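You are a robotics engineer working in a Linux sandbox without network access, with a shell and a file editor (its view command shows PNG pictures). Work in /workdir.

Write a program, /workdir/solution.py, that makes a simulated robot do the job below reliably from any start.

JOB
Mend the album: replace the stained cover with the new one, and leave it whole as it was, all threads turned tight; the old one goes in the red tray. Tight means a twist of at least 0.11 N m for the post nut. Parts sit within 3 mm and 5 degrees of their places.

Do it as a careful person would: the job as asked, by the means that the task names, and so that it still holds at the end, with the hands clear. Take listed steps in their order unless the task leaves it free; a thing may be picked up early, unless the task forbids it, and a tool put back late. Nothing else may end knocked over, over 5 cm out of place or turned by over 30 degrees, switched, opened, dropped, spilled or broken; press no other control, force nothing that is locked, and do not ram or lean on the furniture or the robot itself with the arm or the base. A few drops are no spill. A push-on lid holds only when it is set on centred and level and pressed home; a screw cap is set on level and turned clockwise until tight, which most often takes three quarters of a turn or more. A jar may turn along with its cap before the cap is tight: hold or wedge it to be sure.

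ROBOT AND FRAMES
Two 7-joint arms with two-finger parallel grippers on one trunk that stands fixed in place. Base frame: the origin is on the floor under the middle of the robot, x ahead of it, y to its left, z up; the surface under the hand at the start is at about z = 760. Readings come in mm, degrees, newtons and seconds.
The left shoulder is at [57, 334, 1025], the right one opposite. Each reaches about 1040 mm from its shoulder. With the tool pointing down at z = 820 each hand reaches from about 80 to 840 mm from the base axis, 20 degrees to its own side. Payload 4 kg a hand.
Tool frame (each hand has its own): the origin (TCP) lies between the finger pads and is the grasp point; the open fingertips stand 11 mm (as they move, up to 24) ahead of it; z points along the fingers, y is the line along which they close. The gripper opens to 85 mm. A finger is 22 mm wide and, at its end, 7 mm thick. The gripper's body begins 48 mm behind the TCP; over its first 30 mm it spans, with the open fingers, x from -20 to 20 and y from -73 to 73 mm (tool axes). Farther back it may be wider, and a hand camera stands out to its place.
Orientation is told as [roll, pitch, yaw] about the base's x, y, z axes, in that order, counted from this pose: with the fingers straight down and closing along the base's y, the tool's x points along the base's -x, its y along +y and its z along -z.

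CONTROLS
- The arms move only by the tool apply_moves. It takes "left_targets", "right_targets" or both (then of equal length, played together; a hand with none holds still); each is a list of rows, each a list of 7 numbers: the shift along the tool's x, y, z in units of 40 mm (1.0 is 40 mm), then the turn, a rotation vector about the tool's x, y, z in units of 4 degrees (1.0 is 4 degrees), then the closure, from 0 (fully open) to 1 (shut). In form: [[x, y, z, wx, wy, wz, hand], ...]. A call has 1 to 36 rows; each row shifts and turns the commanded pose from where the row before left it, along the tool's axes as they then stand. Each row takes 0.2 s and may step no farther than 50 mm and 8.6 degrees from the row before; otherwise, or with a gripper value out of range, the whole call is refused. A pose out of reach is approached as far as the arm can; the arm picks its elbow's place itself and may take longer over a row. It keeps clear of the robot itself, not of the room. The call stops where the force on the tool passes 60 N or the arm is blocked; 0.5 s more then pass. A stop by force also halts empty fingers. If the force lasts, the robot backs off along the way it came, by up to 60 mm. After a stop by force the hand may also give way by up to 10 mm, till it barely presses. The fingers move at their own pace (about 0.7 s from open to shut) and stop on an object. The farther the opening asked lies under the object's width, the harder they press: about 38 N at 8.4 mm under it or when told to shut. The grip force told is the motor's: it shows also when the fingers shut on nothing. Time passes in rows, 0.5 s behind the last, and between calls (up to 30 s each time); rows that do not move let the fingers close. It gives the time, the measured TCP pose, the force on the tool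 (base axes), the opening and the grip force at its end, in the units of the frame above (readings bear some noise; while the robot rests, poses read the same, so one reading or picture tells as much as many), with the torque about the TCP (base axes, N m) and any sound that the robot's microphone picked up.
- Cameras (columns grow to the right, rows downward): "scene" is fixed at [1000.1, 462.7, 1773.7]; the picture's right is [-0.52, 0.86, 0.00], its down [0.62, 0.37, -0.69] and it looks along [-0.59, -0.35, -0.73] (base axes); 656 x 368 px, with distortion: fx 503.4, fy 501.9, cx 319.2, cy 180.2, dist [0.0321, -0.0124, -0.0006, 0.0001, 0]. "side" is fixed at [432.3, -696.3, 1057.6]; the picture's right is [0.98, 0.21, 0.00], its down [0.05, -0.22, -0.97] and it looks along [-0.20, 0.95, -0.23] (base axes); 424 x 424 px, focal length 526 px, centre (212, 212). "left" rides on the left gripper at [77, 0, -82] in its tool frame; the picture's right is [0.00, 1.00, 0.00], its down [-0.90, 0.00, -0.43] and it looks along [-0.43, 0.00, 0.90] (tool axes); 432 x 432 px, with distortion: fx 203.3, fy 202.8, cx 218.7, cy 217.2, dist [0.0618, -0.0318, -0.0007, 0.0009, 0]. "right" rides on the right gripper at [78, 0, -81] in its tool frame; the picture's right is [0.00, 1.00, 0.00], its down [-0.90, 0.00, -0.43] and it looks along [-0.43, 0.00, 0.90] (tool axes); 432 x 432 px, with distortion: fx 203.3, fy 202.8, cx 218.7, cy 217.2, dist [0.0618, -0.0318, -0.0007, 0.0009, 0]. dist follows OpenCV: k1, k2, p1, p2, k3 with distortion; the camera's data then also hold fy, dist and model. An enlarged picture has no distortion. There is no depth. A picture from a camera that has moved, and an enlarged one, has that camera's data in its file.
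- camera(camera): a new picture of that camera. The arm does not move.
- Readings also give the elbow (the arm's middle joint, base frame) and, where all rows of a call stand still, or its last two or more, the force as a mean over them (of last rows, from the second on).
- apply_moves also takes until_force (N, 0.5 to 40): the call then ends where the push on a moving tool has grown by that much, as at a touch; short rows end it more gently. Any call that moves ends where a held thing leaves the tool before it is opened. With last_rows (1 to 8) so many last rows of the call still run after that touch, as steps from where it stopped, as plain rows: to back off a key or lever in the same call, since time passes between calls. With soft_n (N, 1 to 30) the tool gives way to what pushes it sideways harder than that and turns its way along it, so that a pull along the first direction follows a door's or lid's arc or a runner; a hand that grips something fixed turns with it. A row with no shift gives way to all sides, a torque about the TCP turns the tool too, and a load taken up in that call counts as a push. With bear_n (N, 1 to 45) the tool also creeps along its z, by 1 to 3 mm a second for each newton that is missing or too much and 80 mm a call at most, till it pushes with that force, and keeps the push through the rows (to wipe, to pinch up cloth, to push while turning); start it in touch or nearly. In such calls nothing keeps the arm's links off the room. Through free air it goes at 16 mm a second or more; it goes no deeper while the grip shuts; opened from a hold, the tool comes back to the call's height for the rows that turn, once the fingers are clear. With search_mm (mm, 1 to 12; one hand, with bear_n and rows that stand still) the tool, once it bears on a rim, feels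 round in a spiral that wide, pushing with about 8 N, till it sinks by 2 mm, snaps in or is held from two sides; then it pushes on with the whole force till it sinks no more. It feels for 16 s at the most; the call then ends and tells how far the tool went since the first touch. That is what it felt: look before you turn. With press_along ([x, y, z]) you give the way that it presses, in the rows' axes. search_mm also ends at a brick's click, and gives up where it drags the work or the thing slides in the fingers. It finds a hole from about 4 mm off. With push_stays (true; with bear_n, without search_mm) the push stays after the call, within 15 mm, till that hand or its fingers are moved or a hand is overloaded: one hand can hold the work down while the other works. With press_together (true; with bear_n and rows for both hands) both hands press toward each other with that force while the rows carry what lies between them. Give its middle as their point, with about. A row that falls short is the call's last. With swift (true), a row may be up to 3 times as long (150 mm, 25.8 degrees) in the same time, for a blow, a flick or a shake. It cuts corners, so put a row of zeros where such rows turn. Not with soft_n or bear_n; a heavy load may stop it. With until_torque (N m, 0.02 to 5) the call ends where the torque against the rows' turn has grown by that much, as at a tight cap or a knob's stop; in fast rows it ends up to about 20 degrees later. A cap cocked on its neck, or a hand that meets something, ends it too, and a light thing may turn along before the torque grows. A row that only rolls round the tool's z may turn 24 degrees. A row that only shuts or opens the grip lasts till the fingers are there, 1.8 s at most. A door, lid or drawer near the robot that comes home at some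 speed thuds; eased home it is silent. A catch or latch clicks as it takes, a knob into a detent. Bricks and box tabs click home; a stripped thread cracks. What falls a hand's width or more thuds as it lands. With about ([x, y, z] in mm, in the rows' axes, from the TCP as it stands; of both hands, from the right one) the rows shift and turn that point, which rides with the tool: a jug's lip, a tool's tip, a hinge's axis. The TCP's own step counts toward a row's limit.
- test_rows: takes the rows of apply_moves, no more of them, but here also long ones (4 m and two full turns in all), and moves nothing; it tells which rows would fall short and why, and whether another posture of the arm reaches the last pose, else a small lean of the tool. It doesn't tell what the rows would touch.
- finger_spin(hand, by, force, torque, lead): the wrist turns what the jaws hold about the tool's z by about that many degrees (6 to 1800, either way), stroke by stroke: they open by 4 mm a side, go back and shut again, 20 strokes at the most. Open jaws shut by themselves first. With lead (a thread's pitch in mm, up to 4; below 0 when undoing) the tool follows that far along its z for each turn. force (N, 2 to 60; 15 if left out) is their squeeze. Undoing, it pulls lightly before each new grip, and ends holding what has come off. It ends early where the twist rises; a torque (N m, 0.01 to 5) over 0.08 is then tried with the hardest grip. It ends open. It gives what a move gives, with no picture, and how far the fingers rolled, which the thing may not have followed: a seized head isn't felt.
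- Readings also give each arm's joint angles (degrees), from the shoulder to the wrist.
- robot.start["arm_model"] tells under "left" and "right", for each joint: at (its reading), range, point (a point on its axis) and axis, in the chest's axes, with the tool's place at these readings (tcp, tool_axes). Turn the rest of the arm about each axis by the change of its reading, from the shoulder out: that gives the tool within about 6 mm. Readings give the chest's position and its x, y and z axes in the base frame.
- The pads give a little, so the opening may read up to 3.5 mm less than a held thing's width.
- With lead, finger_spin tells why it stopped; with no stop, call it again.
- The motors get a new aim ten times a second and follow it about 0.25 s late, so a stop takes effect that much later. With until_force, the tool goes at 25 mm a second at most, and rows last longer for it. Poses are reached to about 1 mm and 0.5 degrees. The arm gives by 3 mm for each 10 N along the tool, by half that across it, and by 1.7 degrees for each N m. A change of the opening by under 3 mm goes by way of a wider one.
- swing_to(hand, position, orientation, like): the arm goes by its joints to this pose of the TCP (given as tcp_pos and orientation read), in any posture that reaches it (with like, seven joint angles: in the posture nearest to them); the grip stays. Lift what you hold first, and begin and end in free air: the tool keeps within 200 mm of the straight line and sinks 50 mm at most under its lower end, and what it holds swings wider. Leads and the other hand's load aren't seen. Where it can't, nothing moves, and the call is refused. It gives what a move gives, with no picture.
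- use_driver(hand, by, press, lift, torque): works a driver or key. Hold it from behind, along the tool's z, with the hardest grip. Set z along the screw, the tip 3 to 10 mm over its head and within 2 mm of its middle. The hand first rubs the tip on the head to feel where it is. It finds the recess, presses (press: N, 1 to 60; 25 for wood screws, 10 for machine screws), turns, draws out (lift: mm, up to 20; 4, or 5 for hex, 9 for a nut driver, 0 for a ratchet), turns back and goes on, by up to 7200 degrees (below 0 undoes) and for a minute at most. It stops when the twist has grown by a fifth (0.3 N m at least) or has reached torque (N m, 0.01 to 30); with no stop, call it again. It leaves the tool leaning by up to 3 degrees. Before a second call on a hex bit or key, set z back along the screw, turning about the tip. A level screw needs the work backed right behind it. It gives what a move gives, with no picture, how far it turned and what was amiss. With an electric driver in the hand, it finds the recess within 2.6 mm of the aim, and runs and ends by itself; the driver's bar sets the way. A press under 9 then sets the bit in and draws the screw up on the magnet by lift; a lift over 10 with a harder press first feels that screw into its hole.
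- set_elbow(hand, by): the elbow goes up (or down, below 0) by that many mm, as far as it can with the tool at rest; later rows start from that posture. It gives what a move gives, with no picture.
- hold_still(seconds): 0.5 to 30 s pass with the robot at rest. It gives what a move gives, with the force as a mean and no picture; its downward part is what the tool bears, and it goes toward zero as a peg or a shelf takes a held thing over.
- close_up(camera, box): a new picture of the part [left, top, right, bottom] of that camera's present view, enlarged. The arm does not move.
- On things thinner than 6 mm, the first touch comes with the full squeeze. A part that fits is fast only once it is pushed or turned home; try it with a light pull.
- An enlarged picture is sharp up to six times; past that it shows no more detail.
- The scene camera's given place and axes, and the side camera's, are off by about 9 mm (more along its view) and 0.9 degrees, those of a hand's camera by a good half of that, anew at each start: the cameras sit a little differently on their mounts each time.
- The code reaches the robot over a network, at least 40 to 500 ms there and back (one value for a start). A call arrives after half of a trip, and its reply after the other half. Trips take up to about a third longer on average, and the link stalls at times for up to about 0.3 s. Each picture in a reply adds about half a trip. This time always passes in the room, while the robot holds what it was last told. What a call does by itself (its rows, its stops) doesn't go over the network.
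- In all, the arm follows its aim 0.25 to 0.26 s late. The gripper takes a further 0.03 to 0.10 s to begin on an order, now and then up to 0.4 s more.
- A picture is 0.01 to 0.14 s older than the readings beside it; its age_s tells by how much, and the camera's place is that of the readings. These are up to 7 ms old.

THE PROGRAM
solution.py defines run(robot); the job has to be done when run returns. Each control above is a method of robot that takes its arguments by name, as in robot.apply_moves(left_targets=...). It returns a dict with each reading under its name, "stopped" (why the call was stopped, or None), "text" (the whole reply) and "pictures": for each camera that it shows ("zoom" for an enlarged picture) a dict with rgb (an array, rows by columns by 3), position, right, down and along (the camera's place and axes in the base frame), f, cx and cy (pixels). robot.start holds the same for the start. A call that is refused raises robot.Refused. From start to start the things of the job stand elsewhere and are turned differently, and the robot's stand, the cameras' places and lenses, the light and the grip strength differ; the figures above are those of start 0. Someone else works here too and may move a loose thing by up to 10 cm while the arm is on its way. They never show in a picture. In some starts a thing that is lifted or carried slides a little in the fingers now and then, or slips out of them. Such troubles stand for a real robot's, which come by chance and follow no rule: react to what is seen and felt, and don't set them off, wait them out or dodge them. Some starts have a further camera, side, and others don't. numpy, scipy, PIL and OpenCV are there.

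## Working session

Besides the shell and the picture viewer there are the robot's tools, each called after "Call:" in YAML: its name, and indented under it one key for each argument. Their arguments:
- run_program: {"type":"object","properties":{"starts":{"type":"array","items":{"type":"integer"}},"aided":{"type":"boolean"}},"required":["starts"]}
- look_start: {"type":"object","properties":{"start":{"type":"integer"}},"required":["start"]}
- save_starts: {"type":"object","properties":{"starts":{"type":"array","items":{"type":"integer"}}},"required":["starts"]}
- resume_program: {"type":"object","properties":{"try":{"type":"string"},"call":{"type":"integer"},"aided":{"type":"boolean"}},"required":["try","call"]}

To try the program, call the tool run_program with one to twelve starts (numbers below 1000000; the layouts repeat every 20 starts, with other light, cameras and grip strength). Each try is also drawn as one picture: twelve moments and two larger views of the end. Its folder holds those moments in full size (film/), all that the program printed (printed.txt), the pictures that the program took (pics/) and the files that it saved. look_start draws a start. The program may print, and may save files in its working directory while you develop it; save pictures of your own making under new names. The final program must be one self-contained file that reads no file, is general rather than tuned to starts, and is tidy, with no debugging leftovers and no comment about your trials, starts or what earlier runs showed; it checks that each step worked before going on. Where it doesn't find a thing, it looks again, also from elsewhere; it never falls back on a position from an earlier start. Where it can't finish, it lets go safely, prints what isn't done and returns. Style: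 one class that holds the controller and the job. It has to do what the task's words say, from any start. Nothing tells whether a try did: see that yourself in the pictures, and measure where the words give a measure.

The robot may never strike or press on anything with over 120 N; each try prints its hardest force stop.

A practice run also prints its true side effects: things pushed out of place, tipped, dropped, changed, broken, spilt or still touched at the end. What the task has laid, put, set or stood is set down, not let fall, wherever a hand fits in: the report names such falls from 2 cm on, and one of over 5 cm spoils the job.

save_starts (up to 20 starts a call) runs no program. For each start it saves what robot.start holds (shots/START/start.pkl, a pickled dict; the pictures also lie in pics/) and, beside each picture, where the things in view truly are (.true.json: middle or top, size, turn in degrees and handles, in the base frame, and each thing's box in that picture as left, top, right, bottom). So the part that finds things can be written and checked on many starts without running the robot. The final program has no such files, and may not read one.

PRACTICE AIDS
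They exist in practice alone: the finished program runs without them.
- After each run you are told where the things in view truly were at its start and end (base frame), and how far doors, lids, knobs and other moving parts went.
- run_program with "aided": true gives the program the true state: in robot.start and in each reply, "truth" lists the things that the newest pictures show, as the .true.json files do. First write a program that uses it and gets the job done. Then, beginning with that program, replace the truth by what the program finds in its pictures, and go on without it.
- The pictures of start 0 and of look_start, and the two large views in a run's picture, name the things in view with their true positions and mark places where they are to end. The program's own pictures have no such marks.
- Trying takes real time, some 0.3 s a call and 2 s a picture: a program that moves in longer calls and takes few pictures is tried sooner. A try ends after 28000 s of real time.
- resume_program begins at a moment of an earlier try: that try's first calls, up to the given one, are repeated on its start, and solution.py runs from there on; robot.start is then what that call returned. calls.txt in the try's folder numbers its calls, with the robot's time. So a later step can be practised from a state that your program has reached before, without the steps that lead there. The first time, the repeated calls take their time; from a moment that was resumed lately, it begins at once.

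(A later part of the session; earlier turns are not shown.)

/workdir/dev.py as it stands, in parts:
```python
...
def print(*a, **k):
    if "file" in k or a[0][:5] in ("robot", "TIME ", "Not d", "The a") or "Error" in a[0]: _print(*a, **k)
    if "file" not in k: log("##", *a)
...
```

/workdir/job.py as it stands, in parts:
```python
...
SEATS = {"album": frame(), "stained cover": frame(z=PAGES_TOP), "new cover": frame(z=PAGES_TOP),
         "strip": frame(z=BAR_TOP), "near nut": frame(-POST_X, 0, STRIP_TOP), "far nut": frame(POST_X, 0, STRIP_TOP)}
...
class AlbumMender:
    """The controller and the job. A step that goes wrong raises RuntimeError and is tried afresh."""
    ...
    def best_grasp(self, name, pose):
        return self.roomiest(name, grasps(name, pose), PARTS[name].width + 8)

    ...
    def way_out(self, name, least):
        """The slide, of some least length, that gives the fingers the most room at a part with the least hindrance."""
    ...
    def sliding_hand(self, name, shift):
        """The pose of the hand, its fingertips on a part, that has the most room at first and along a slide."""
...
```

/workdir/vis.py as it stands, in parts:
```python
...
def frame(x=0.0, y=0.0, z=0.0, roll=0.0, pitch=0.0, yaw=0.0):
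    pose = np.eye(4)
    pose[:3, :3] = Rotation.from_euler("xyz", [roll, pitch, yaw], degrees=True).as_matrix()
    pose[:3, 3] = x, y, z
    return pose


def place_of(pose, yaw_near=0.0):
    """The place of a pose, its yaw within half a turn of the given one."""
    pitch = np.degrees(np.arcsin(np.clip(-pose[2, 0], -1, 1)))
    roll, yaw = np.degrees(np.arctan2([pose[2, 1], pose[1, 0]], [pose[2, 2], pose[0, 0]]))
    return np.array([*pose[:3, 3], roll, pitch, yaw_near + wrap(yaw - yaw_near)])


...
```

Call:
run_program:
  starts: [400,401,403,405,407,409,410,411,404,406,413,419]

```text
start 400: the program ran to its end; ended at 966 s after 470 calls; force stops 0; side effects: none; picture: runs/038_start400/film.png
truly, at the start (base frame, mm): album middle [430.0, 85.0, 784.0], turned -113.0 degrees; new cover middle [362.0, 275.0, 777.0], turned -99.0 degrees; spine strip middle [447.0, 125.0, 796.0], turned -113.0 degrees; post nut middle [409.0, 141.0, 805.0], turned -113.0 degrees; post nut middle [486.0, 108.0, 805.0], turned -113.0 degrees; stained cover middle [430.0, 85.0, 787.0], turned -113.0 degrees; red tray top [377.0, -120.0, 764.0], turned -90.0 degrees; red tray middle [377.0, -120.0, 771.0], turned -90.0 degrees; cover board middle [615.0, 220.0, 761.0], turned -87.0 degrees; bone folder middle [725.0, 289.0, 763.0], turned -82.0 degrees; cover rest middle [362.0, 275.0, 766.0], turned -9.0 degrees; blank board middle [615.0, -30.0, 761.0], turned 2.0 degrees; eraser middle [730.0, 160.0, 766.0], turned -70.0 degrees; blank board middle [620.0, 70.0, 761.0], turned -3.0 degrees; lamp post middle [944.0, 393.0, 1115.0], turned to 0.0 degrees (shut 0.0, open 60.0); pencil middle [745.0, 0.0, 764.0], turned 82.0 degrees
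truly, at the end (base frame, mm): album middle [416.0, 82.0, 784.0], turned -132.0 degrees; new cover middle [416.0, 82.0, 787.0], turned -132.0 degrees; spine strip middle [445.0, 114.0, 796.0], turned -132.0 degrees; post nut middle [413.0, 142.0, 805.0], turned -24.0 degrees; post nut middle [476.0, 86.0, 805.0], turned -19.0 degrees; stained cover middle [379.0, -125.0, 769.0], turned -90.0 degrees; red tray top [377.0, -120.0, 764.0], turned -90.0 degrees; blank board middle [620.0, 70.0, 761.0], turned -3.0 degrees; red tray middle [377.0, -120.0, 771.0], turned -90.0 degrees; blank board middle [615.0, -30.0, 761.0], turned 2.0 degrees; cover rest middle [362.0, 275.0, 766.0], turned -9.0 degrees; cover board middle [615.0, 220.0, 761.0], turned -87.0 degrees; red thread tail middle [608.0, -571.0, 763.0]; eraser middle [730.0, 160.0, 766.0], turned -70.0 degrees; pencil middle [745.0, 0.0, 764.0], turned 82.0 degrees; red thread middle [618.0, -551.0, 763.0]
truly, parts that move: lamp post turns from 0 (shut) to 60 (open) degrees: 0 at the start, 0 to 0 on the way, 0 at the end
The album is mended.

start 401: the program ran to its end; ended at 1058 s after 466 calls; force stops 0; side effects: none; picture: runs/038_start401/film.png
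truly, at the start (base frame, mm): album middle [528.0, 35.0, 784.0], turned -85.0 degrees; new cover middle [447.0, 220.0, 777.0], turned -82.0 degrees; spine strip middle [524.0, 78.0, 796.0], turned -85.0 degrees; post nut middle [482.0, 74.0, 805.0], turned -85.0 degrees; post nut middle [565.0, 82.0, 805.0], turned -85.0 degrees; stained cover middle [528.0, 35.0, 787.0], turned -85.0 degrees; red tray top [477.0, -170.0, 764.0], turned -90.0 degrees; red tray middle [477.0, -170.0, 771.0], turned -90.0 degrees; cover board middle [715.0, 170.0, 761.0], turned -87.0 degrees; blank board middle [715.0, -80.0, 761.0], turned 2.0 degrees
truly, at the end (base frame, mm): album middle [525.0, 27.0, 784.0], turned -75.0 degrees; new cover middle [524.0, 26.0, 787.0], turned -75.0 degrees; spine strip middle [514.0, 68.0, 796.0], turned -75.0 degrees; post nut middle [473.0, 57.0, 805.0], turned 30.0 degrees; post nut middle [554.0, 79.0, 805.0], turned 26.0 degrees; stained cover middle [476.0, -181.0, 769.0], turned -90.0 degrees; red tray top [477.0, -170.0, 764.0], turned -90.0 degrees; cover rest middle [447.0, 220.0, 766.0], turned 8.0 degrees; red tray middle [477.0, -170.0, 771.0], turned -90.0 degrees; blank board middle [720.0, 20.0, 761.0], turned -3.0 degrees; cover board middle [715.0, 170.0, 761.0], turned -87.0 degrees; blank board middle [715.0, -80.0, 761.0], turned 2.0 degrees
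The album is mended.

start 403: the program ran to its end; ended at 1058 s after 442 calls; force stops 0; side effects: none; picture: runs/038_start403/film.png
truly, at the start (base frame, mm): album middle [488.0, -36.0, 784.0], turned -104.0 degrees; new cover middle [545.0, 131.0, 777.0], turned -105.0 degrees; spine strip middle [499.0, 6.0, 796.0], turned -104.0 degrees; post nut middle [458.0, 16.0, 805.0], turned -104.0 degrees; post nut middle [540.0, -4.0, 805.0], turned -104.0 degrees; stained cover middle [488.0, -36.0, 787.0], turned -104.0 degrees; red tray top [477.0, -220.0, 764.0], turned -90.0 degrees; red tray middle [477.0, -220.0, 771.0], turned -90.0 degrees; blank board middle [715.0, -130.0, 761.0], turned 2.0 degrees; cover board middle [715.0, 120.0, 761.0], turned -87.0 degrees; blank board middle [720.0, -30.0, 761.0], turned -3.0 degrees
truly, at the end (base frame, mm): album middle [494.0, -42.0, 784.0], turned -100.0 degrees; new cover middle [494.0, -42.0, 787.0], turned -100.0 degrees; spine strip middle [502.0, 0.0, 796.0], turned -100.0 degrees; post nut middle [460.0, 8.0, 805.0], turned 12.0 degrees; post nut middle [543.0, -7.0, 805.0], turned 26.0 degrees; stained cover middle [479.0, -227.0, 769.0], turned -90.0 degrees; red tray top [477.0, -220.0, 764.0], turned -90.0 degrees; cover rest middle [545.0, 131.0, 766.0], turned -15.0 degrees; red tray middle [477.0, -220.0, 771.0], turned -90.0 degrees; cover board middle [715.0, 120.0, 761.0], turned -87.0 degrees; blank board middle [720.0, -30.0, 761.0], turned -3.0 degrees; blank board middle [715.0, -130.0, 761.0], turned 2.0 degrees
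The album is mended.

start 405: the program ran to its end; ended at 1002 s after 462 calls; force stops 0; side effects: none; picture: runs/038_start405/film.png
truly, at the start (base frame, mm): album middle [412.0, 17.0, 784.0], turned -125.0 degrees; new cover middle [378.0, 227.0, 777.0], turned -101.0 degrees; spine strip middle [436.0, 52.0, 796.0], turned -125.0 degrees; post nut middle [402.0, 76.0, 805.0], turned -125.0 degrees; post nut middle [471.0, 28.0, 805.0], turned -125.0 degrees; stained cover middle [412.0, 17.0, 787.0], turned -125.0 degrees; red tray top [377.0, -170.0, 764.0], turned -90.0 degrees; red tray middle [377.0, -170.0, 771.0], turned -90.0 degrees; blank board middle [615.0, -80.0, 761.0], turned 2.0 degrees; blank board middle [620.0, 20.0, 761.0], turned -3.0 degrees; pencil middle [745.0, -50.0, 764.0], turned 82.0 degrees; thread roll middle [802.0, -227.0, 783.0], turned -78.0 degrees; cover board middle [615.0, 170.0, 761.0], turned -87.0 degrees
truly, at the end (base frame, mm): album middle [423.0, 9.0, 784.0], turned -124.0 degrees; new cover middle [423.0, 9.0, 787.0], turned -124.0 degrees; spine strip middle [448.0, 45.0, 796.0], turned -125.0 degrees; post nut middle [413.0, 68.0, 805.0], turned -9.0 degrees; post nut middle [482.0, 21.0, 805.0], turned -11.0 degrees; stained cover middle [375.0, -181.0, 769.0], turned -90.0 degrees; red tray top [377.0, -170.0, 764.0], turned -90.0 degrees; blank board middle [620.0, 20.0, 761.0], turned -3.0 degrees; cover board middle [615.0, 170.0, 761.0], turned -87.0 degrees; blank board middle [615.0, -80.0, 761.0], turned 2.0 degrees; red tray middle [377.0, -170.0, 771.0], turned -90.0 degrees; eraser middle [730.0, 110.0, 766.0], turned -70.0 degrees; red thread tail middle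 [608.0, -621.0, 763.0]; red thread middle [618.0, -601.0, 763.0]; pencil middle [745.0, -50.0, 764.0], turned 82.0 degrees; bone folder middle [725.0, 239.0, 763.0], turned -82.0 degrees
The album is mended.

start 407: the program ran to its end; ended at 1195 s after 510 calls; force stops 0; side effects: none; picture: runs/038_start407/film.png
truly, at the start (base frame, mm): album middle [418.0, 114.0, 784.0], turned -102.0 degrees; new cover middle [449.0, 291.0, 777.0], turned -66.0 degrees; spine strip middle [426.0, 156.0, 796.0], turned -102.0 degrees; post nut middle [385.0, 164.0, 805.0], turned -102.0 degrees; post nut middle [468.0, 147.0, 805.0], turned -102.0 degrees; stained cover middle [418.0, 114.0, 787.0], turned -102.0 degrees; red tray top [427.0, -70.0, 764.0], turned -90.0 degrees; red tray middle [427.0, -70.0, 771.0], turned -90.0 degrees; cover board middle [665.0, 270.0, 761.0], turned -87.0 degrees; blank board middle [665.0, 20.0, 761.0], turned 2.0 degrees; bone folder middle [775.0, 339.0, 763.0], turned -82.0 degrees; blank board middle [670.0, 120.0, 761.0], turned -3.0 degrees; eraser middle [780.0, 210.0, 766.0], turned -70.0 degrees; pencil middle [795.0, 50.0, 764.0], turned 82.0 degrees
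truly, at the end (base frame, mm): album middle [424.0, 112.0, 784.0], turned -93.0 degrees; new cover middle [424.0, 113.0, 787.0], turned -93.0 degrees; spine strip middle [427.0, 155.0, 796.0], turned -93.0 degrees; post nut middle [385.0, 158.0, 805.0], turned 28.0 degrees; post nut middle [468.0, 153.0, 805.0], turned 25.0 degrees; stained cover middle [429.0, -77.0, 769.0], turned -90.0 degrees; red tray top [427.0, -70.0, 764.0], turned -90.0 degrees; red tray middle [427.0, -70.0, 771.0], turned -90.0 degrees; blank board middle [665.0, 20.0, 761.0], turned 2.0 degrees; blank board middle [670.0, 120.0, 761.0], turned -3.0 degrees; cover rest middle [449.0, 291.0, 766.0], turned 24.0 degrees; curved needle middle [598.0, -499.0, 763.0], turned 84.0 degrees; cover board middle [665.0, 270.0, 761.0], turned -87.0 degrees; red thread tail middle [658.0, -521.0, 763.0]
truly, parts that move: lamp switch turns from -12 (shut) to 12 (open) degrees: 12 at the start, 12 to 12 on the way, 12 at the end
Trouble: the strip is no longer under the hand.
Trouble: the stained cover slipped out of the fingers.
Trouble: the strip slipped out of the fingers.
The album is mended.

start 409: the program ran to its end; ended at 1329 s after 642 calls; force stops 0; side effects: none; picture: runs/038_start409/film.png
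truly, at the start (base frame, mm): album middle [500.0, -34.0, 784.0], turned -110.0 degrees; new cover middle [489.0, 159.0, 777.0], turned -91.0 degrees; spine strip middle [515.0, 6.0, 796.0], turned -110.0 degrees; post nut middle [475.0, 21.0, 805.0], turned -110.0 degrees; post nut middle [554.0, -8.0, 805.0], turned -110.0 degrees; stained cover middle [500.0, -34.0, 787.0], turned -110.0 degrees; red tray top [477.0, -220.0, 764.0], turned -90.0 degrees; cover board middle [715.0, 120.0, 761.0], turned -87.0 degrees; red tray middle [477.0, -220.0, 771.0], turned -90.0 degrees; blank board middle [720.0, -30.0, 761.0], turned -3.0 degrees; bone folder middle [825.0, 188.0, 763.0], turned -82.0 degrees; eraser middle [830.0, 60.0, 766.0], turned -70.0 degrees; blank board middle [715.0, -130.0, 761.0], turned 2.0 degrees
truly, at the end (base frame, mm): album middle [504.0, -42.0, 784.0], turned -106.0 degrees; new cover middle [505.0, -42.0, 787.0], turned -106.0 degrees; spine strip middle [516.0, -1.0, 796.0], turned -106.0 degrees; post nut middle [476.0, 11.0, 805.0], turned 85.0 degrees; post nut middle [557.0, -12.0, 805.0], turned 22.0 degrees; stained cover middle [479.0, -225.0, 769.0], turned -90.0 degrees; red tray top [477.0, -220.0, 764.0], turned -90.0 degrees; cover rest middle [489.0, 159.0, 766.0], turned -1.0 degrees; red tray middle [477.0, -220.0, 771.0], turned -90.0 degrees; cover board middle [715.0, 120.0, 761.0], turned -87.0 degrees; blank board middle [720.0, -30.0, 761.0], turned -3.0 degrees; blank board middle [715.0, -130.0, 761.0], turned 2.0 degrees
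Trouble: the near nut slipped out of the fingers.
Trouble: the stained cover slipped out of the fingers.
No room at the stained cover; pulling it clear.
Trouble: the strip slipped out of the fingers.
No room at the strip; pulling it clear.
No room at the strip; pulling it clear.
No room at the strip; pulling it clear.
No room at the strip; pulling it clear.
No room at the strip; pulling it clear.
The album is mended.

start 410: the program ran to its end; ended at 1053 s after 480 calls; force stops 0; side effects: none; picture: runs/038_start410/film.png
truly, at the start (base frame, mm): album middle [456.0, -15.0, 784.0], turned -73.0 degrees; new cover middle [494.0, 150.0, 777.0], turned -105.0 degrees; spine strip middle [444.0, 26.0, 796.0], turned -73.0 degrees; post nut middle [403.0, 13.0, 805.0], turned -73.0 degrees; post nut middle [484.0, 38.0, 805.0], turned -73.0 degrees; stained cover middle [456.0, -15.0, 787.0], turned -73.0 degrees; red tray top [427.0, -220.0, 764.0], turned -90.0 degrees; red tray middle [427.0, -220.0, 771.0], turned -90.0 degrees; blank board middle [665.0, -130.0, 761.0], turned 2.0 degrees; blank board middle [670.0, -30.0, 761.0], turned -3.0 degrees; red thread end middle [804.0, -312.0, 763.0]; pencil middle [795.0, -100.0, 764.0], turned 82.0 degrees; thread roll middle [852.0, -277.0, 783.0], turned -78.0 degrees; cover board middle [665.0, 120.0, 761.0], turned -87.0 degrees
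truly, at the end (base frame, mm): album middle [468.0, -13.0, 784.0], turned -66.0 degrees; new cover middle [468.0, -13.0, 787.0], turned -66.0 degrees; spine strip middle [451.0, 27.0, 796.0], turned -66.0 degrees; post nut middle [412.0, 9.0, 805.0], turned 52.0 degrees; post nut middle [489.0, 43.0, 805.0], turned 59.0 degrees; stained cover middle [427.0, -227.0, 769.0], turned -90.0 degrees; red tray top [427.0, -220.0, 764.0], turned -90.0 degrees; cover rest middle [494.0, 150.0, 766.0], turned -15.0 degrees; cover board middle [665.0, 120.0, 761.0], turned -87.0 degrees; blank board middle [670.0, -30.0, 761.0], turned -3.0 degrees; red tray middle [427.0, -220.0, 771.0], turned -90.0 degrees; blank board middle [665.0, -130.0, 761.0], turned 2.0 degrees; eraser middle [780.0, 60.0, 766.0], turned -70.0 degrees
The album is mended.

start 411: the program ran to its end; ended at 1269 s after 645 calls; force stops 0; side effects: none; picture: runs/038_start411/film.png
truly, at the start (base frame, mm): album middle [506.0, 22.0, 784.0], turned -78.0 degrees; new cover middle [476.0, 239.0, 777.0], turned -102.0 degrees; spine strip middle [496.0, 64.0, 796.0], turned -78.0 degrees; post nut middle [455.0, 55.0, 805.0], turned -78.0 degrees; post nut middle [537.0, 73.0, 805.0], turned -78.0 degrees; stained cover middle [506.0, 22.0, 787.0], turned -78.0 degrees; red tray top [477.0, -170.0, 764.0], turned -90.0 degrees; red tray middle [477.0, -170.0, 771.0], turned -90.0 degrees; blank board middle [715.0, -80.0, 761.0], turned 2.0 degrees
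truly, at the end (base frame, mm): album middle [496.0, 15.0, 784.0], turned -61.0 degrees; new cover middle [496.0, 15.0, 787.0], turned -61.0 degrees; spine strip middle [475.0, 52.0, 796.0], turned -61.0 degrees; post nut middle [438.0, 32.0, 805.0], turned 69.0 degrees; post nut middle [512.0, 73.0, 805.0], turned 48.0 degrees; stained cover middle [475.0, -180.0, 769.0], turned -90.0 degrees; red tray top [477.0, -170.0, 764.0], turned -90.0 degrees; cover rest middle [476.0, 239.0, 766.0], turned -12.0 degrees; red tray middle [477.0, -170.0, 771.0], turned -90.0 degrees; blank board middle [720.0, 20.0, 761.0], turned -3.0 degrees; cover board middle [715.0, 170.0, 761.0], turned -87.0 degrees; blank board middle [715.0, -80.0, 761.0], turned 2.0 degrees
The stained cover is not where it was; looking for it.
Trouble: the stained cover slipped out of the fingers.
Trouble: the new cover slipped out of the fingers.
Trouble: the near nut slipped out of the fingers.
The near nut has toppled; turning it over.
The near nut has toppled; turning it over.
Trouble: the near nut slipped out of the fingers.
The album is mended.

start 404: the program ran to its end; ended at 1138 s after 499 calls; force stops 0; side effects: none; picture: runs/038_start404/film.png
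truly, at the start (base frame, mm): album middle [374.0, 111.0, 784.0], turned -84.0 degrees; new cover middle [333.0, 252.0, 777.0], turned -92.0 degrees; spine strip middle [370.0, 154.0, 796.0], turned -84.0 degrees; post nut middle [328.0, 150.0, 805.0], turned -84.0 degrees; post nut middle [411.0, 158.0, 805.0], turned -84.0 degrees; stained cover middle [374.0, 111.0, 787.0], turned -84.0 degrees; red tray top [377.0, -120.0, 764.0], turned -90.0 degrees; red tray middle [377.0, -120.0, 771.0], turned -90.0 degrees; cover board middle [615.0, 220.0, 761.0], turned -87.0 degrees; cover rest middle [333.0, 252.0, 766.0], turned -2.0 degrees; blank board middle [615.0, -30.0, 761.0], turned 2.0 degrees; bone folder middle [725.0, 288.0, 763.0], turned -82.0 degrees; blank board middle [620.0, 70.0, 761.0], turned -3.0 degrees; pencil middle [745.0, 0.0, 764.0], turned 82.0 degrees; thread roll middle [802.0, -177.0, 783.0], turned -78.0 degrees
truly, at the end (base frame, mm): album middle [370.0, 104.0, 784.0], turned -75.0 degrees; new cover middle [370.0, 104.0, 787.0], turned -75.0 degrees; spine strip middle [359.0, 145.0, 796.0], turned -75.0 degrees; post nut middle [318.0, 134.0, 805.0], turned 28.0 degrees; post nut middle [400.0, 156.0, 805.0], turned 27.0 degrees; stained cover middle [376.0, -131.0, 769.0], turned -90.0 degrees; red tray top [377.0, -120.0, 764.0], turned -90.0 degrees; blank board middle [620.0, 70.0, 761.0], turned -3.0 degrees; red tray middle [377.0, -120.0, 771.0], turned -90.0 degrees; blank board middle [615.0, -30.0, 761.0], turned 2.0 degrees; cover rest middle [333.0, 252.0, 766.0], turned -2.0 degrees; curved needle middle [548.0, -549.0, 763.0], turned 84.0 degrees; cover board middle [615.0, 220.0, 761.0], turned -87.0 degrees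; red thread tail middle [608.0, -571.0, 763.0]; pencil middle [745.0, 0.0, 764.0], turned 82.0 degrees; red thread middle [618.0, -551.0, 763.0]
Trouble: the strip slipped out of the fingers.
Trouble: the new cover slipped out of the fingers.
The album is mended.

start 406: the program ran to its end; ended at 981 s after 468 calls; force stops 0; side effects: none; picture: runs/038_start406/film.png
truly, at the start (base frame, mm): album middle [385.0, 77.0, 784.0], turned -87.0 degrees; new cover middle [341.0, 215.0, 777.0], turned -94.0 degrees; spine strip middle [383.0, 120.0, 796.0], turned -87.0 degrees; post nut middle [341.0, 118.0, 805.0], turned -87.0 degrees; post nut middle [425.0, 122.0, 805.0], turned -87.0 degrees; stained cover middle [385.0, 77.0, 787.0], turned -87.0 degrees; red tray top [377.0, -120.0, 764.0], turned -90.0 degrees; blank board middle [615.0, -30.0, 761.0], turned 2.0 degrees; red tray middle [377.0, -120.0, 771.0], turned -90.0 degrees; cover board middle [615.0, 220.0, 761.0], turned -87.0 degrees; bone folder middle [725.0, 288.0, 763.0], turned -82.0 degrees; blank board middle [620.0, 70.0, 761.0], turned -3.0 degrees; pencil middle [745.0, 0.0, 764.0], turned 82.0 degrees; thread roll middle [802.0, -177.0, 783.0], turned -78.0 degrees; eraser middle [730.0, 160.0, 766.0], turned -70.0 degrees; lamp post middle [944.0, 392.0, 1115.0], turned to 0.0 degrees (shut 0.0, open 60.0)
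truly, at the end (base frame, mm): album middle [388.0, 77.0, 784.0], turned -80.0 degrees; new cover middle [388.0, 77.0, 787.0], turned -80.0 degrees; spine strip middle [381.0, 119.0, 796.0], turned -79.0 degrees; post nut middle [340.0, 112.0, 805.0], turned 30.0 degrees; post nut middle [422.0, 127.0, 805.0], turned 27.0 degrees; stained cover middle [375.0, -131.0, 769.0], turned -90.0 degrees; red tray top [377.0, -120.0, 764.0], turned -90.0 degrees; blank board middle [620.0, 70.0, 761.0], turned -3.0 degrees; red tray middle [377.0, -120.0, 771.0], turned -90.0 degrees; blank board middle [615.0, -30.0, 761.0], turned 2.0 degrees; cover rest middle [341.0, 216.0, 766.0], turned -4.0 degrees; curved needle middle [548.0, -549.0, 763.0], turned 84.0 degrees; cover board middle [615.0, 220.0, 761.0], turned -87.0 degrees; red thread tail middle [608.0, -571.0, 763.0]; eraser middle [730.0, 160.0, 766.0], turned -70.0 degrees; pencil middle [745.0, 0.0, 764.0], turned 82.0 degrees
truly, parts that move: lamp post turns from 0 (shut) to 60 (open) degrees: 0 at the start, 0 to 0 on the way, 0 at the end; lamp switch turns from -12 (shut) to 12 (open) degrees: 12 at the start, 12 to 12 on the way, 12 at the end
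Trouble: the new cover slipped out of the fingers.
The album is mended.

start 413: the program ran to its end; ended at 940 s after 446 calls; force stops 0; side effects: none; picture: runs/038_start413/film.png
truly, at the start (base frame, mm): album middle [560.0, 84.0, 784.0], turned -55.0 degrees; new cover middle [526.0, 279.0, 777.0], turned -67.0 degrees; spine strip middle [535.0, 119.0, 796.0], turned -55.0 degrees; post nut middle [501.0, 95.0, 805.0], turned -55.0 degrees; post nut middle [570.0, 143.0, 805.0], turned -55.0 degrees; stained cover middle [560.0, 84.0, 787.0], turned -55.0 degrees; red tray top [527.0, -120.0, 764.0], turned -90.0 degrees; red tray middle [527.0, -120.0, 771.0], turned -90.0 degrees
truly, at the end (base frame, mm): album middle [562.0, 75.0, 784.0], turned -49.0 degrees; new cover middle [562.0, 75.0, 787.0], turned -48.0 degrees; spine strip middle [534.0, 107.0, 796.0], turned -48.0 degrees; post nut middle [502.0, 79.0, 805.0], turned 65.0 degrees; post nut middle [565.0, 135.0, 805.0], turned 64.0 degrees; stained cover middle [527.0, -130.0, 769.0], turned -90.0 degrees; red tray top [527.0, -120.0, 764.0], turned -90.0 degrees; red tray middle [527.0, -120.0, 771.0], turned -90.0 degrees; cover rest middle [526.0, 279.0, 766.0], turned 23.0 degrees; blank board middle [770.0, 70.0, 761.0], turned -3.0 degrees; blank board middle [765.0, -30.0, 761.0], turned 2.0 degrees
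The album is mended.

start 419: the program ran to its end; ended at 988 s after 469 calls; force stops 0; side effects: none; picture: runs/038_start419/film.png
truly, at the start (base frame, mm): album middle [477.0, 44.0, 784.0], turned -86.0 degrees; new cover middle [500.0, 211.0, 777.0], turned -118.0 degrees; spine strip middle [475.0, 87.0, 796.0], turned -86.0 degrees; post nut middle [433.0, 85.0, 805.0], turned -86.0 degrees; post nut middle [517.0, 90.0, 805.0], turned -86.0 degrees; stained cover middle [477.0, 44.0, 787.0], turned -86.0 degrees; red tray top [477.0, -120.0, 764.0], turned -90.0 degrees; cover rest middle [500.0, 211.0, 766.0], turned -28.0 degrees; red tray middle [477.0, -120.0, 771.0], turned -90.0 degrees; cover board middle [715.0, 220.0, 761.0], turned -87.0 degrees; blank board middle [715.0, -30.0, 761.0], turned 2.0 degrees; blank board middle [720.0, 70.0, 761.0], turned -3.0 degrees; bone folder middle [825.0, 288.0, 763.0], turned -82.0 degrees; eraser middle [830.0, 160.0, 766.0], turned -70.0 degrees
truly, at the end (base frame, mm): album middle [469.0, 30.0, 784.0], turned -74.0 degrees; new cover middle [469.0, 29.0, 787.0], turned -74.0 degrees; spine strip middle [458.0, 71.0, 796.0], turned -74.0 degrees; post nut middle [417.0, 60.0, 805.0], turned 29.0 degrees; post nut middle [498.0, 83.0, 805.0], turned 27.0 degrees; stained cover middle [475.0, -130.0, 769.0], turned -90.0 degrees; red tray top [477.0, -120.0, 764.0], turned -90.0 degrees; cover rest middle [500.0, 211.0, 766.0], turned -29.0 degrees; red tray middle [477.0, -120.0, 771.0], turned -90.0 degrees; blank board middle [720.0, 70.0, 761.0], turned -3.0 degrees; blank board middle [715.0, -30.0, 761.0], turned 2.0 degrees; cover board middle [715.0,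 220.0, 761.0], turned -87.0 degrees; curved needle middle [648.0, -549.0, 763.0], turned 84.0 degrees
The album is mended.
```

```bash
cd /workdir && python - <<'E'
import glob,json,cv2,numpy as np
r='038_start400'
F=sorted(glob.glob(f'runs/{r}/pics/*_zoom.png')); print(len(F))
tiles=[]
for f in F[-45:]:
    im=cv2.resize(cv2.imread(f),(140,140)); cv2.putText(im,f.split('/')[-1][:3],(2,12),0,0.45,(0,255,0),1); tiles.append(im)
cv2.imwrite('m_400.png',np.vstack([np.hstack(tiles[k:k+9]) for k in range(0,45,9)]))
E
```

```text
99
```

View /workdir/m_400.png

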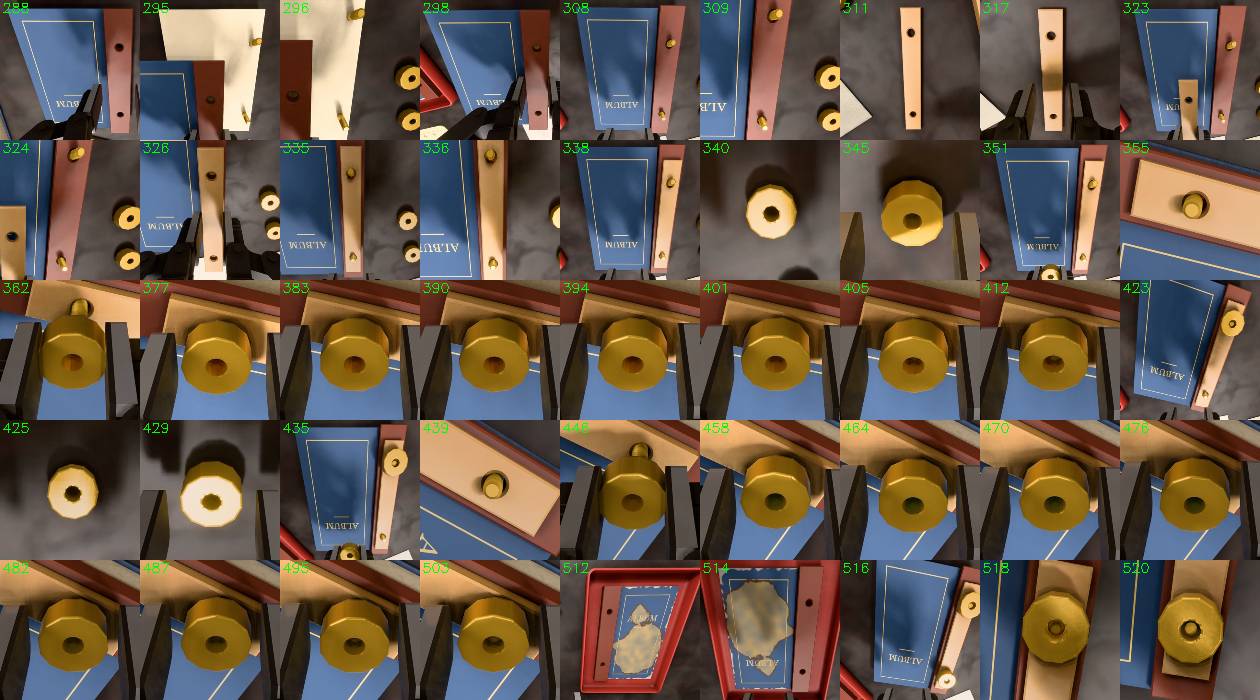

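```bash
cd /workdir && cmp solution.py final_037.py && echo same; grep -n "" runs/038_start400/calls.txt | cut -d: -f2 | awk '{printf "%s %s %s | ", $1,$2,substr($4,1,1)} NR%12==0{print ""}' | sed -n '30,40p'
```

```text
same
349 683.5 c | 350 684.9 a | 351 686.1 a | 352 687.1 a | 353 695.3 a | 354 700.9 a | 355 701.0 c | 356 702.2 a | 357 710.2 a | 358 716.0 a | 359 716.1 c | 360 717.5 a | 
361 718.7 a | 362 719.9 a | 363 720.9 a | 364 729.1 a | 365 734.7 a | 366 734.8 c | 367 736.2 a | 368 737.4 a | 369 738.5 a | 370 745.3 a | 371 746.3 a | 372 747.3 a | 
373 748.6 a | 374 750.0 a | 375 753.4 a | 376 753.5 c | 377 756.1 a | 378 756.2 c | 379 757.3 a | 380 759.1 a | 381 762.1 a | 382 762.2 c | 383 763.6 a | 384 765.4 a | 
385 766.4 a | 386 769.0 a | 387 771.5 a | 388 771.6 c | 389 779.6 a | 390 781.0 a | 391 781.1 c | 392 783.1 a | 393 784.3 a | 394 785.7 a | 395 787.6 a | 396 789.1 a | 
397 791.1 a | 398 791.2 c | 399 792.6 a | 400 793.8 a | 401 795.0 a | 402 796.2 a | 403 797.5 a | 404 799.2 a | 405 800.9 a | 406 809.1 a | 407 811.5 a | 408 812.7 a | 
409 818.3 a | 410 818.4 c | 411 819.8 a | 412 821.0 a | 413 829.2 a | 414 835.0 a | 415 835.1 c | 416 836.6 a | 417 838.0 a | 418 839.0 a | 419 847.2 a | 420 853.0 a | 
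421 853.1 c | 422 854.5 a | 423 855.6 a | 424 863.6 a | 425 869.3 a | 426 869.4 c | 427 870.8 a | 428 872.0 a | 429 873.0 a | 430 881.2 a | 431 887.2 a | 432 887.3 c | 
433 888.7 a | 434 890.0 a | 435 898.0 a | 436 903.8 a | 437 904.0 c | 438 905.4 a | 439 906.6 a | 440 907.8 a | 441 908.8 a | 442 917.0 a | 443 923.0 a | 444 923.2 c | 
445 924.5 a | 446 925.8 a | 447 926.8 a | 448 932.3 a | 449 933.3 a | 450 934.4 a | 451 938.5 a | 452 938.6 c | 453 940.0 a | 454 941.0 a | 455 942.8 a | 456 943.8 a | 
457 944.8 a | 458 946.0 a | 459 947.5 a | 460 950.1 a | 461 950.2 c | 462 956.0 a | 463 956.1 c | 464 958.7 a | 465 958.8 c | 466 960.9 a | 467 961.0 c | 468 963.2 a | 
469 963.3 c | 470 966.3 a | 
```

```bash
cd /workdir; sed -n 80,120p dev.py; grep -n "until_torque': 0.22" -A2 runs/036_start208/log.txt | tail -12 | cut -c1-200
```

```text
    def __getattr__(s, n): return getattr(s.r, n)
    def close_up(s, **k): s.last = s.r.close_up(**k); return s.last
STARTS = np.array([[461,288,1056],[469,275,1074],[433,329,1090],[443,123,1044],[488,393,1058],[494,226,1014],[547,393,1003],[472,414,1062],[505,371,1097],[442,126,1065],[525,281,1019],[472,270,1104],[489,388,1029],[522,347,1002],[415,197,1111],[483,250,1042],[486,243,1041],[508,193,1008],[506,198,1048],[486,242,1061]])
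def run(robot):
    t = time.time(); m = Dev(Tap(robot)); k = int(np.linalg.norm(STARTS - robot.start["left_tcp_pos"], axis=1).argmin()); log("layout", k, robot.start["left_tcp_pos"])
    m.rng = np.random.default_rng(int(m.robot.start["pictures"]["left"]["rgb"].sum()))
    try: experiment(m, k)
    except KeyboardInterrupt: print("TIME LIMIT")
    except Exception: print(traceback.format_exc()[-300:])
    print("robot time", m.reply["t"], "real", round(time.time() - t), "views", Dev.n, "calls", Dev.calls)
382:      play t=1225.9 12 {'bear_n': 9, 'until_torque': 0.22} [466.4  67.9 828.6   0.   -0.1 -19.8] F[-2.6, 2.3, 9.7] T0.03 op 20.9  
383-      fit v[139] near nut q=0.97 [466.   68.9 801.    0.   -0.  -92. ] moved [-0.6  0.1  0.   0.  -0.   0. ] err [0.  0.9 0.5] yaw 125.0 tilt 0
384-      settle 0.6 n=1 [0.11, 0.44, -0.6, 0.0, 0.1, 0.2]
385:      play t=1243.1 12 {'bear_n': 9, 'until_torque': 0.22} [466.   68.1 828.3   0.    0.  -20.1] F[-1.6, 1.8, 8.7] T-0.01 op 20.8  
386-      fit v[140] near nut q=0.96 [466.1  68.5 800.2   0.   -0.  -92. ] moved [ 0.5  0.1  0.   0.  -0.   0. ] err [ 0.1  0.5 -0.3] yaw 53.0 tilt 0
387-      settle 0.6 n=2 [0.71, 0.06, -0.1, -0.1, 0.0, 0.1]
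388:      play t=1261.4 36 {'bear_n': 9, 'until_torque': 0.22} [465.5  68.1 826.8  -0.1  -0.  -20.3] F[-0.5, 0.3, 7.7] T0.02 op 20.9  
389-      fit v[141] near nut q=0.97 [465.6  68.7 799.4   0.   -0.  -92. ] moved [-0.3 -0.6  0.   0.  -0.   0. ] err [-0.4  0.7 -0.1] yaw -18.0 tilt 0
390-      settle 0.6 n=1 [0.15, -0.05, -0.7, -0.2, -0.1, 0.2]
391:      play t=1275.9 36 {'bear_n': 9, 'until_torque': 0.22} [465.   67.  826.8   0.1   0.1 101.5] F[-0.8, -0.3, -0.4] T-0.05 op 21.2  asked; the commanded pose is now the measured one 
392-      play t=1277.0 2 {'bear_n': 9} [466.3  66.8 826.4   0.1   0.4  98.1] F[-3.9, 0.9, 11.0] T0.23 op 21.2  
393-      play t=1278.1 2 {'bear_n': 9} [466.3  66.8 826.2  -0.    0.6  94.4] F[-2.6, 1.4, 10.0] T0.22 op 21.2  
```

```bash
cd /workdir && python - <<'E'
import glob,json,cv2,numpy as np
r='038_start409'
F=sorted(glob.glob(f'runs/{r}/pics/*_zoom.png')); print(len(F))
tiles=[]
for f in F[-70:-38]:
    im=cv2.resize(cv2.imread(f),(170,170)); cv2.putText(im,f.split('/')[-1][:3],(2,12),0,0.45,(0,255,0),1); tiles.append(im)
cv2.imwrite('m_409.png',np.vstack([np.hstack(tiles[k:k+8]) for k in range(0,32,8)]))
E
```

```text
146
```

View /workdir/m_409.png

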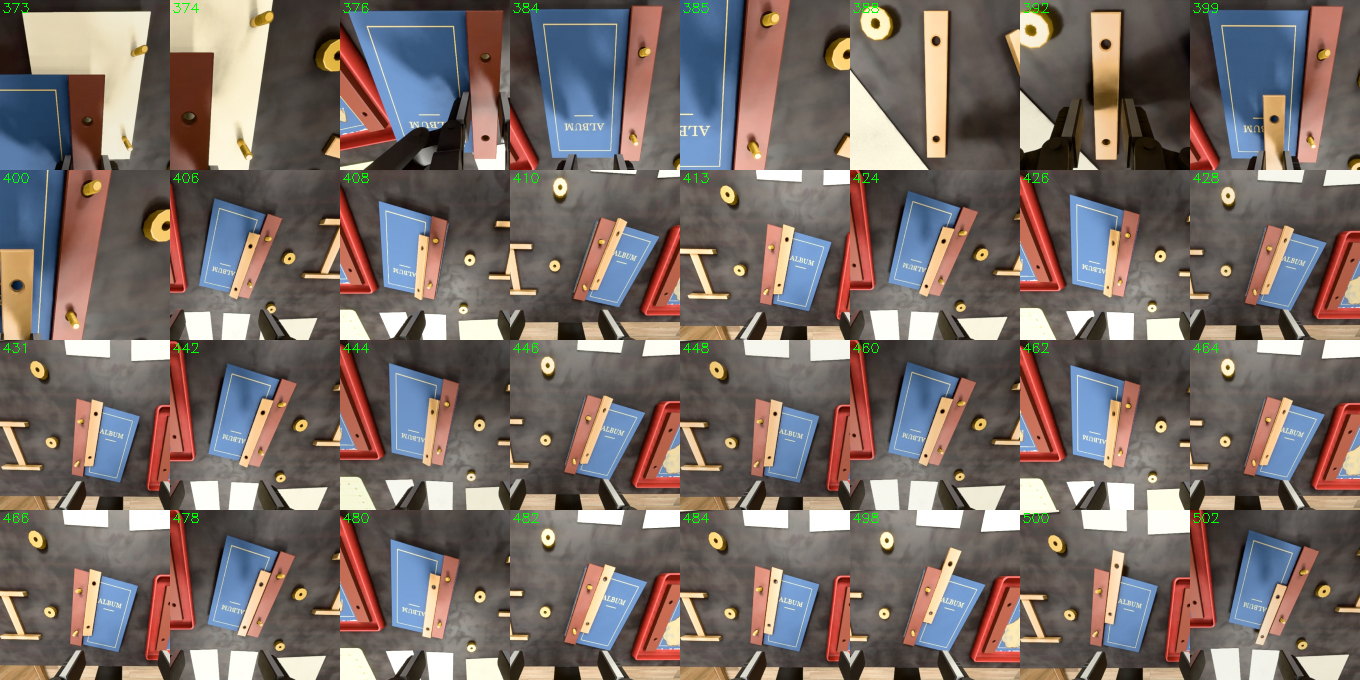

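```bash
cd /workdir && awk '$1>=322 && $1<=435 {printf "%s:%.1f%s ", $1,$2-p,($4=="close_up"?"C":"")} {p=$2}' runs/038_start409/calls.txt; echo; cat vis.py job.py > m_sol.py; python - <<'E'
from m_sol import *
np.set_printoptions(precision=1,suppress=True)
m=AlbumMender.__new__(AlbumMender); m.table=760; m.top='new cover'
A=frame(516,-1,760,yaw=-16)
m.poses={'album':A,'new cover':A@SEATS['new cover'],'tray':frame(477,-220,760),'cover rest':frame(490,202,760,yaw=-1)}
for roll,y in ((26,-21),(30,-19),(18,-19),(35,-20)):
  m.poses['strip']=A@frame(22,y,25+9*np.sin(np.radians(roll)),roll=roll)
  print('roll',roll,'room',m.best_grasp('strip',m.poses['strip'])[1])
  for least in (10,20,25,30):
    s=m.way_out('strip',least); h=m.sliding_hand('strip',s)
    print('  ',least,s@A[:3,:3],place_of(np.linalg.inv(A)@h))
E
grep -c "pull_clear \['strip'\]" runs/031_*/log.txt; grep -A9 "pull_clear \['strip'\]" runs/031_start220/log.txt | cut -c1-190 | head -24
```

```text
322:1.1 323:2.3 324:3.1 325:0.1C 326:0.4C 327:2.3 328:0.1C 329:1.5 330:1.3 331:4.0 332:1.7 333:1.3 334:1.7 335:2.0 336:0.2C 337:0.5C 338:3.4 339:0.2C 340:1.2 341:1.7 342:3.3 343:0.2C 344:1.5 345:1.2 346:2.0 347:1.0 348:2.7 349:3.3 350:0.2C 351:0.3C 352:2.1 353:1.3 354:1.5 355:1.4 356:2.0 357:0.1C 358:2.2 359:0.2C 360:5.7 361:0.2C 362:2.3 363:0.2C 364:2.7 365:2.1 366:6.1 367:1.2 368:1.5 369:2.9 370:2.7 371:1.6 372:1.5 373:1.9 374:0.2C 375:2.3 376:0.2C 377:5.8 378:0.1C 379:2.4 380:0.2C 381:2.7 382:2.0 383:6.1 384:1.3 385:1.4 386:3.1 387:2.6 388:1.7 389:1.5 390:1.9 391:0.1C 392:2.4 393:0.1C 394:5.8 395:0.2C 396:2.1 397:0.2C 398:2.7 399:1.8 400:6.1 401:1.2 402:1.5 403:2.7 404:2.7 405:1.7 406:1.7 407:1.8 408:0.2C 409:2.3 410:0.2C 411:5.7 412:0.2C 413:2.2 414:0.1C 415:2.6 416:2.0 417:3.9 418:1.5 419:1.2 420:2.7 421:3.3 422:1.4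 423:1.7 424:3.5 425:0.2C 426:2.1 427:0.2C 428:5.8 429:0.1C 430:2.4 431:0.2C 432:3.0 433:1.8 434:3.3 435:1.3 
roll 26 room -19.000000000000043
   10 [-13.  -22.5   0. ] [ 22.  -22.3  58.6   0.   -0.    0. ]
   20 [-13.  -22.5   0. ] [ 22.  -22.3  58.6   0.   -0.    0. ]
   25 [36.  0.  0.] [ 22.  -22.3  58.6   0.   -0.    0. ]
   30 [36.  0.  0.] [ 22.  -22.3  58.6   0.   -0.    0. ]
roll 30 room -18.999999999999993
   10 [-13.  -22.5   0. ] [ 22.  -20.5  59.1   0.   -0.    0. ]
   20 [-13.  -22.5   0. ] [ 22.  -20.5  59.1   0.   -0.    0. ]
   25 [36.  0.  0.] [ 22.  -20.5  59.1   0.   -0.   90. ]
   30 [36.  0.  0.] [ 22.  -20.5  59.1   0.   -0.   90. ]
roll 18 room -18.999999999999993
   10 [-13.  -22.5   0. ] [ 22.  -19.9  57.6   0.   -0.    0. ]
   20 [-13.  -22.5   0. ] [ 22.  -19.9  57.6   0.   -0.    0. ]
   25 [-25.5 -25.5   0. ] [ 22.  -19.9  57.6   0.   -0.    0. ]
   30 [-25.5 -25.5   0. ] [ 22.  -19.9  57.6   0.   -0.    0. ]
roll 35 room -19.00000000000002
   10 [-13.  -22.5   0. ] [ 22.  -21.7  59.6   0.   -0.    0. ]
   20 [-13.  -22.5   0. ] [ 22.  -21.7  59.6   0.   -0.    0. ]
   25 [36.  0.  0.] [ 22.  -21.7  59.6   0.   -0.    0. ]
   30 [36.  0.  0.] [ 22.  -21.7  59.6   0.   -0.    0. ]
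runs/031_start220/log.txt:8
runs/031_start222/log.txt:5
runs/031_start224/log.txt:4
runs/031_start227/log.txt:4
runs/031_start232/log.txt:6
  pull_clear ['strip'] t=479.6
## No room at the strip; pulling it clear.
    way_out ['strip'] t=487.9
      way_out -> [-19.9 -16.7   0. ]
      play t=495.5 7 {'until_force': 4} [460.7  90.4 833.8  -0.3  -0.1 165. ] F[-0.8, 0.4, 0.0] T0.02 op 0.4  
      play t=498.5 14 {'until_force': 2.5} [460.9  93.5 814.9  -0.3  -0.1 165.1] F[-0.7, -0.6, 0.8] T-0.01 op 0.4 es on the row's line, as far along as the tool got 
      play t=501.1 10 {'bear_n': 5} [441.8  77.2 814.6   0.   -0.  165.2] F[0.3, 1.0, 3.6] T0.01 op 0.4  
  examine ['strip'] t=502.7
      fit v[59, 60, 61, 62] strip q=0.98 [445.3  80.7 784.9   0.   -0.  -14.5] moved [-1.7 -1.2  1.1  0.  -0.   0.5] err [ 0.3  0.7 -0.1] yaw -179.5 tilt 180
    examine -> True
--
  pull_clear ['strip'] t=558.0
## No room at the strip; pulling it clear.
    way_out ['strip'] t=564.1
      way_out -> [-13.  -22.5   0. ]
      play t=572.0 7 {'until_force': 4} [451.6 100.8 835.3   0.1   0.5  -0.2] F[0.7, 0.2, 0.5] T0.03 op 0.0  
      play t=574.3 14 {'until_force': 2.5} [452.2 100.7 823.2   0.1   0.5  -0.1] F[-0.8, 0.1, 0.3] T0.01 op 0.0 es on the row's line, as far along as the tool got 
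      play t=576.9 10 {'bear_n': 5} [438.   78.1 810.7   0.2   0.4  -0.2] F[-0.2, 0.4, -0.1] T-0.02 op 0.0  
  examine ['strip'] t=578.5
      fit v[70, 71, 72, 73] strip q=1.00 [450.9  98.6 784.9   0.   -0.  -14.4] moved [ 1.7 -0.   1.1  0.  -0.   0.6] err [-0.1  0.6 -0.1] yaw -179.4 tilt 180
    examine -> True
--
  pull_clear ['strip'] t=590.0
## No room at the strip; pulling it clear.
```

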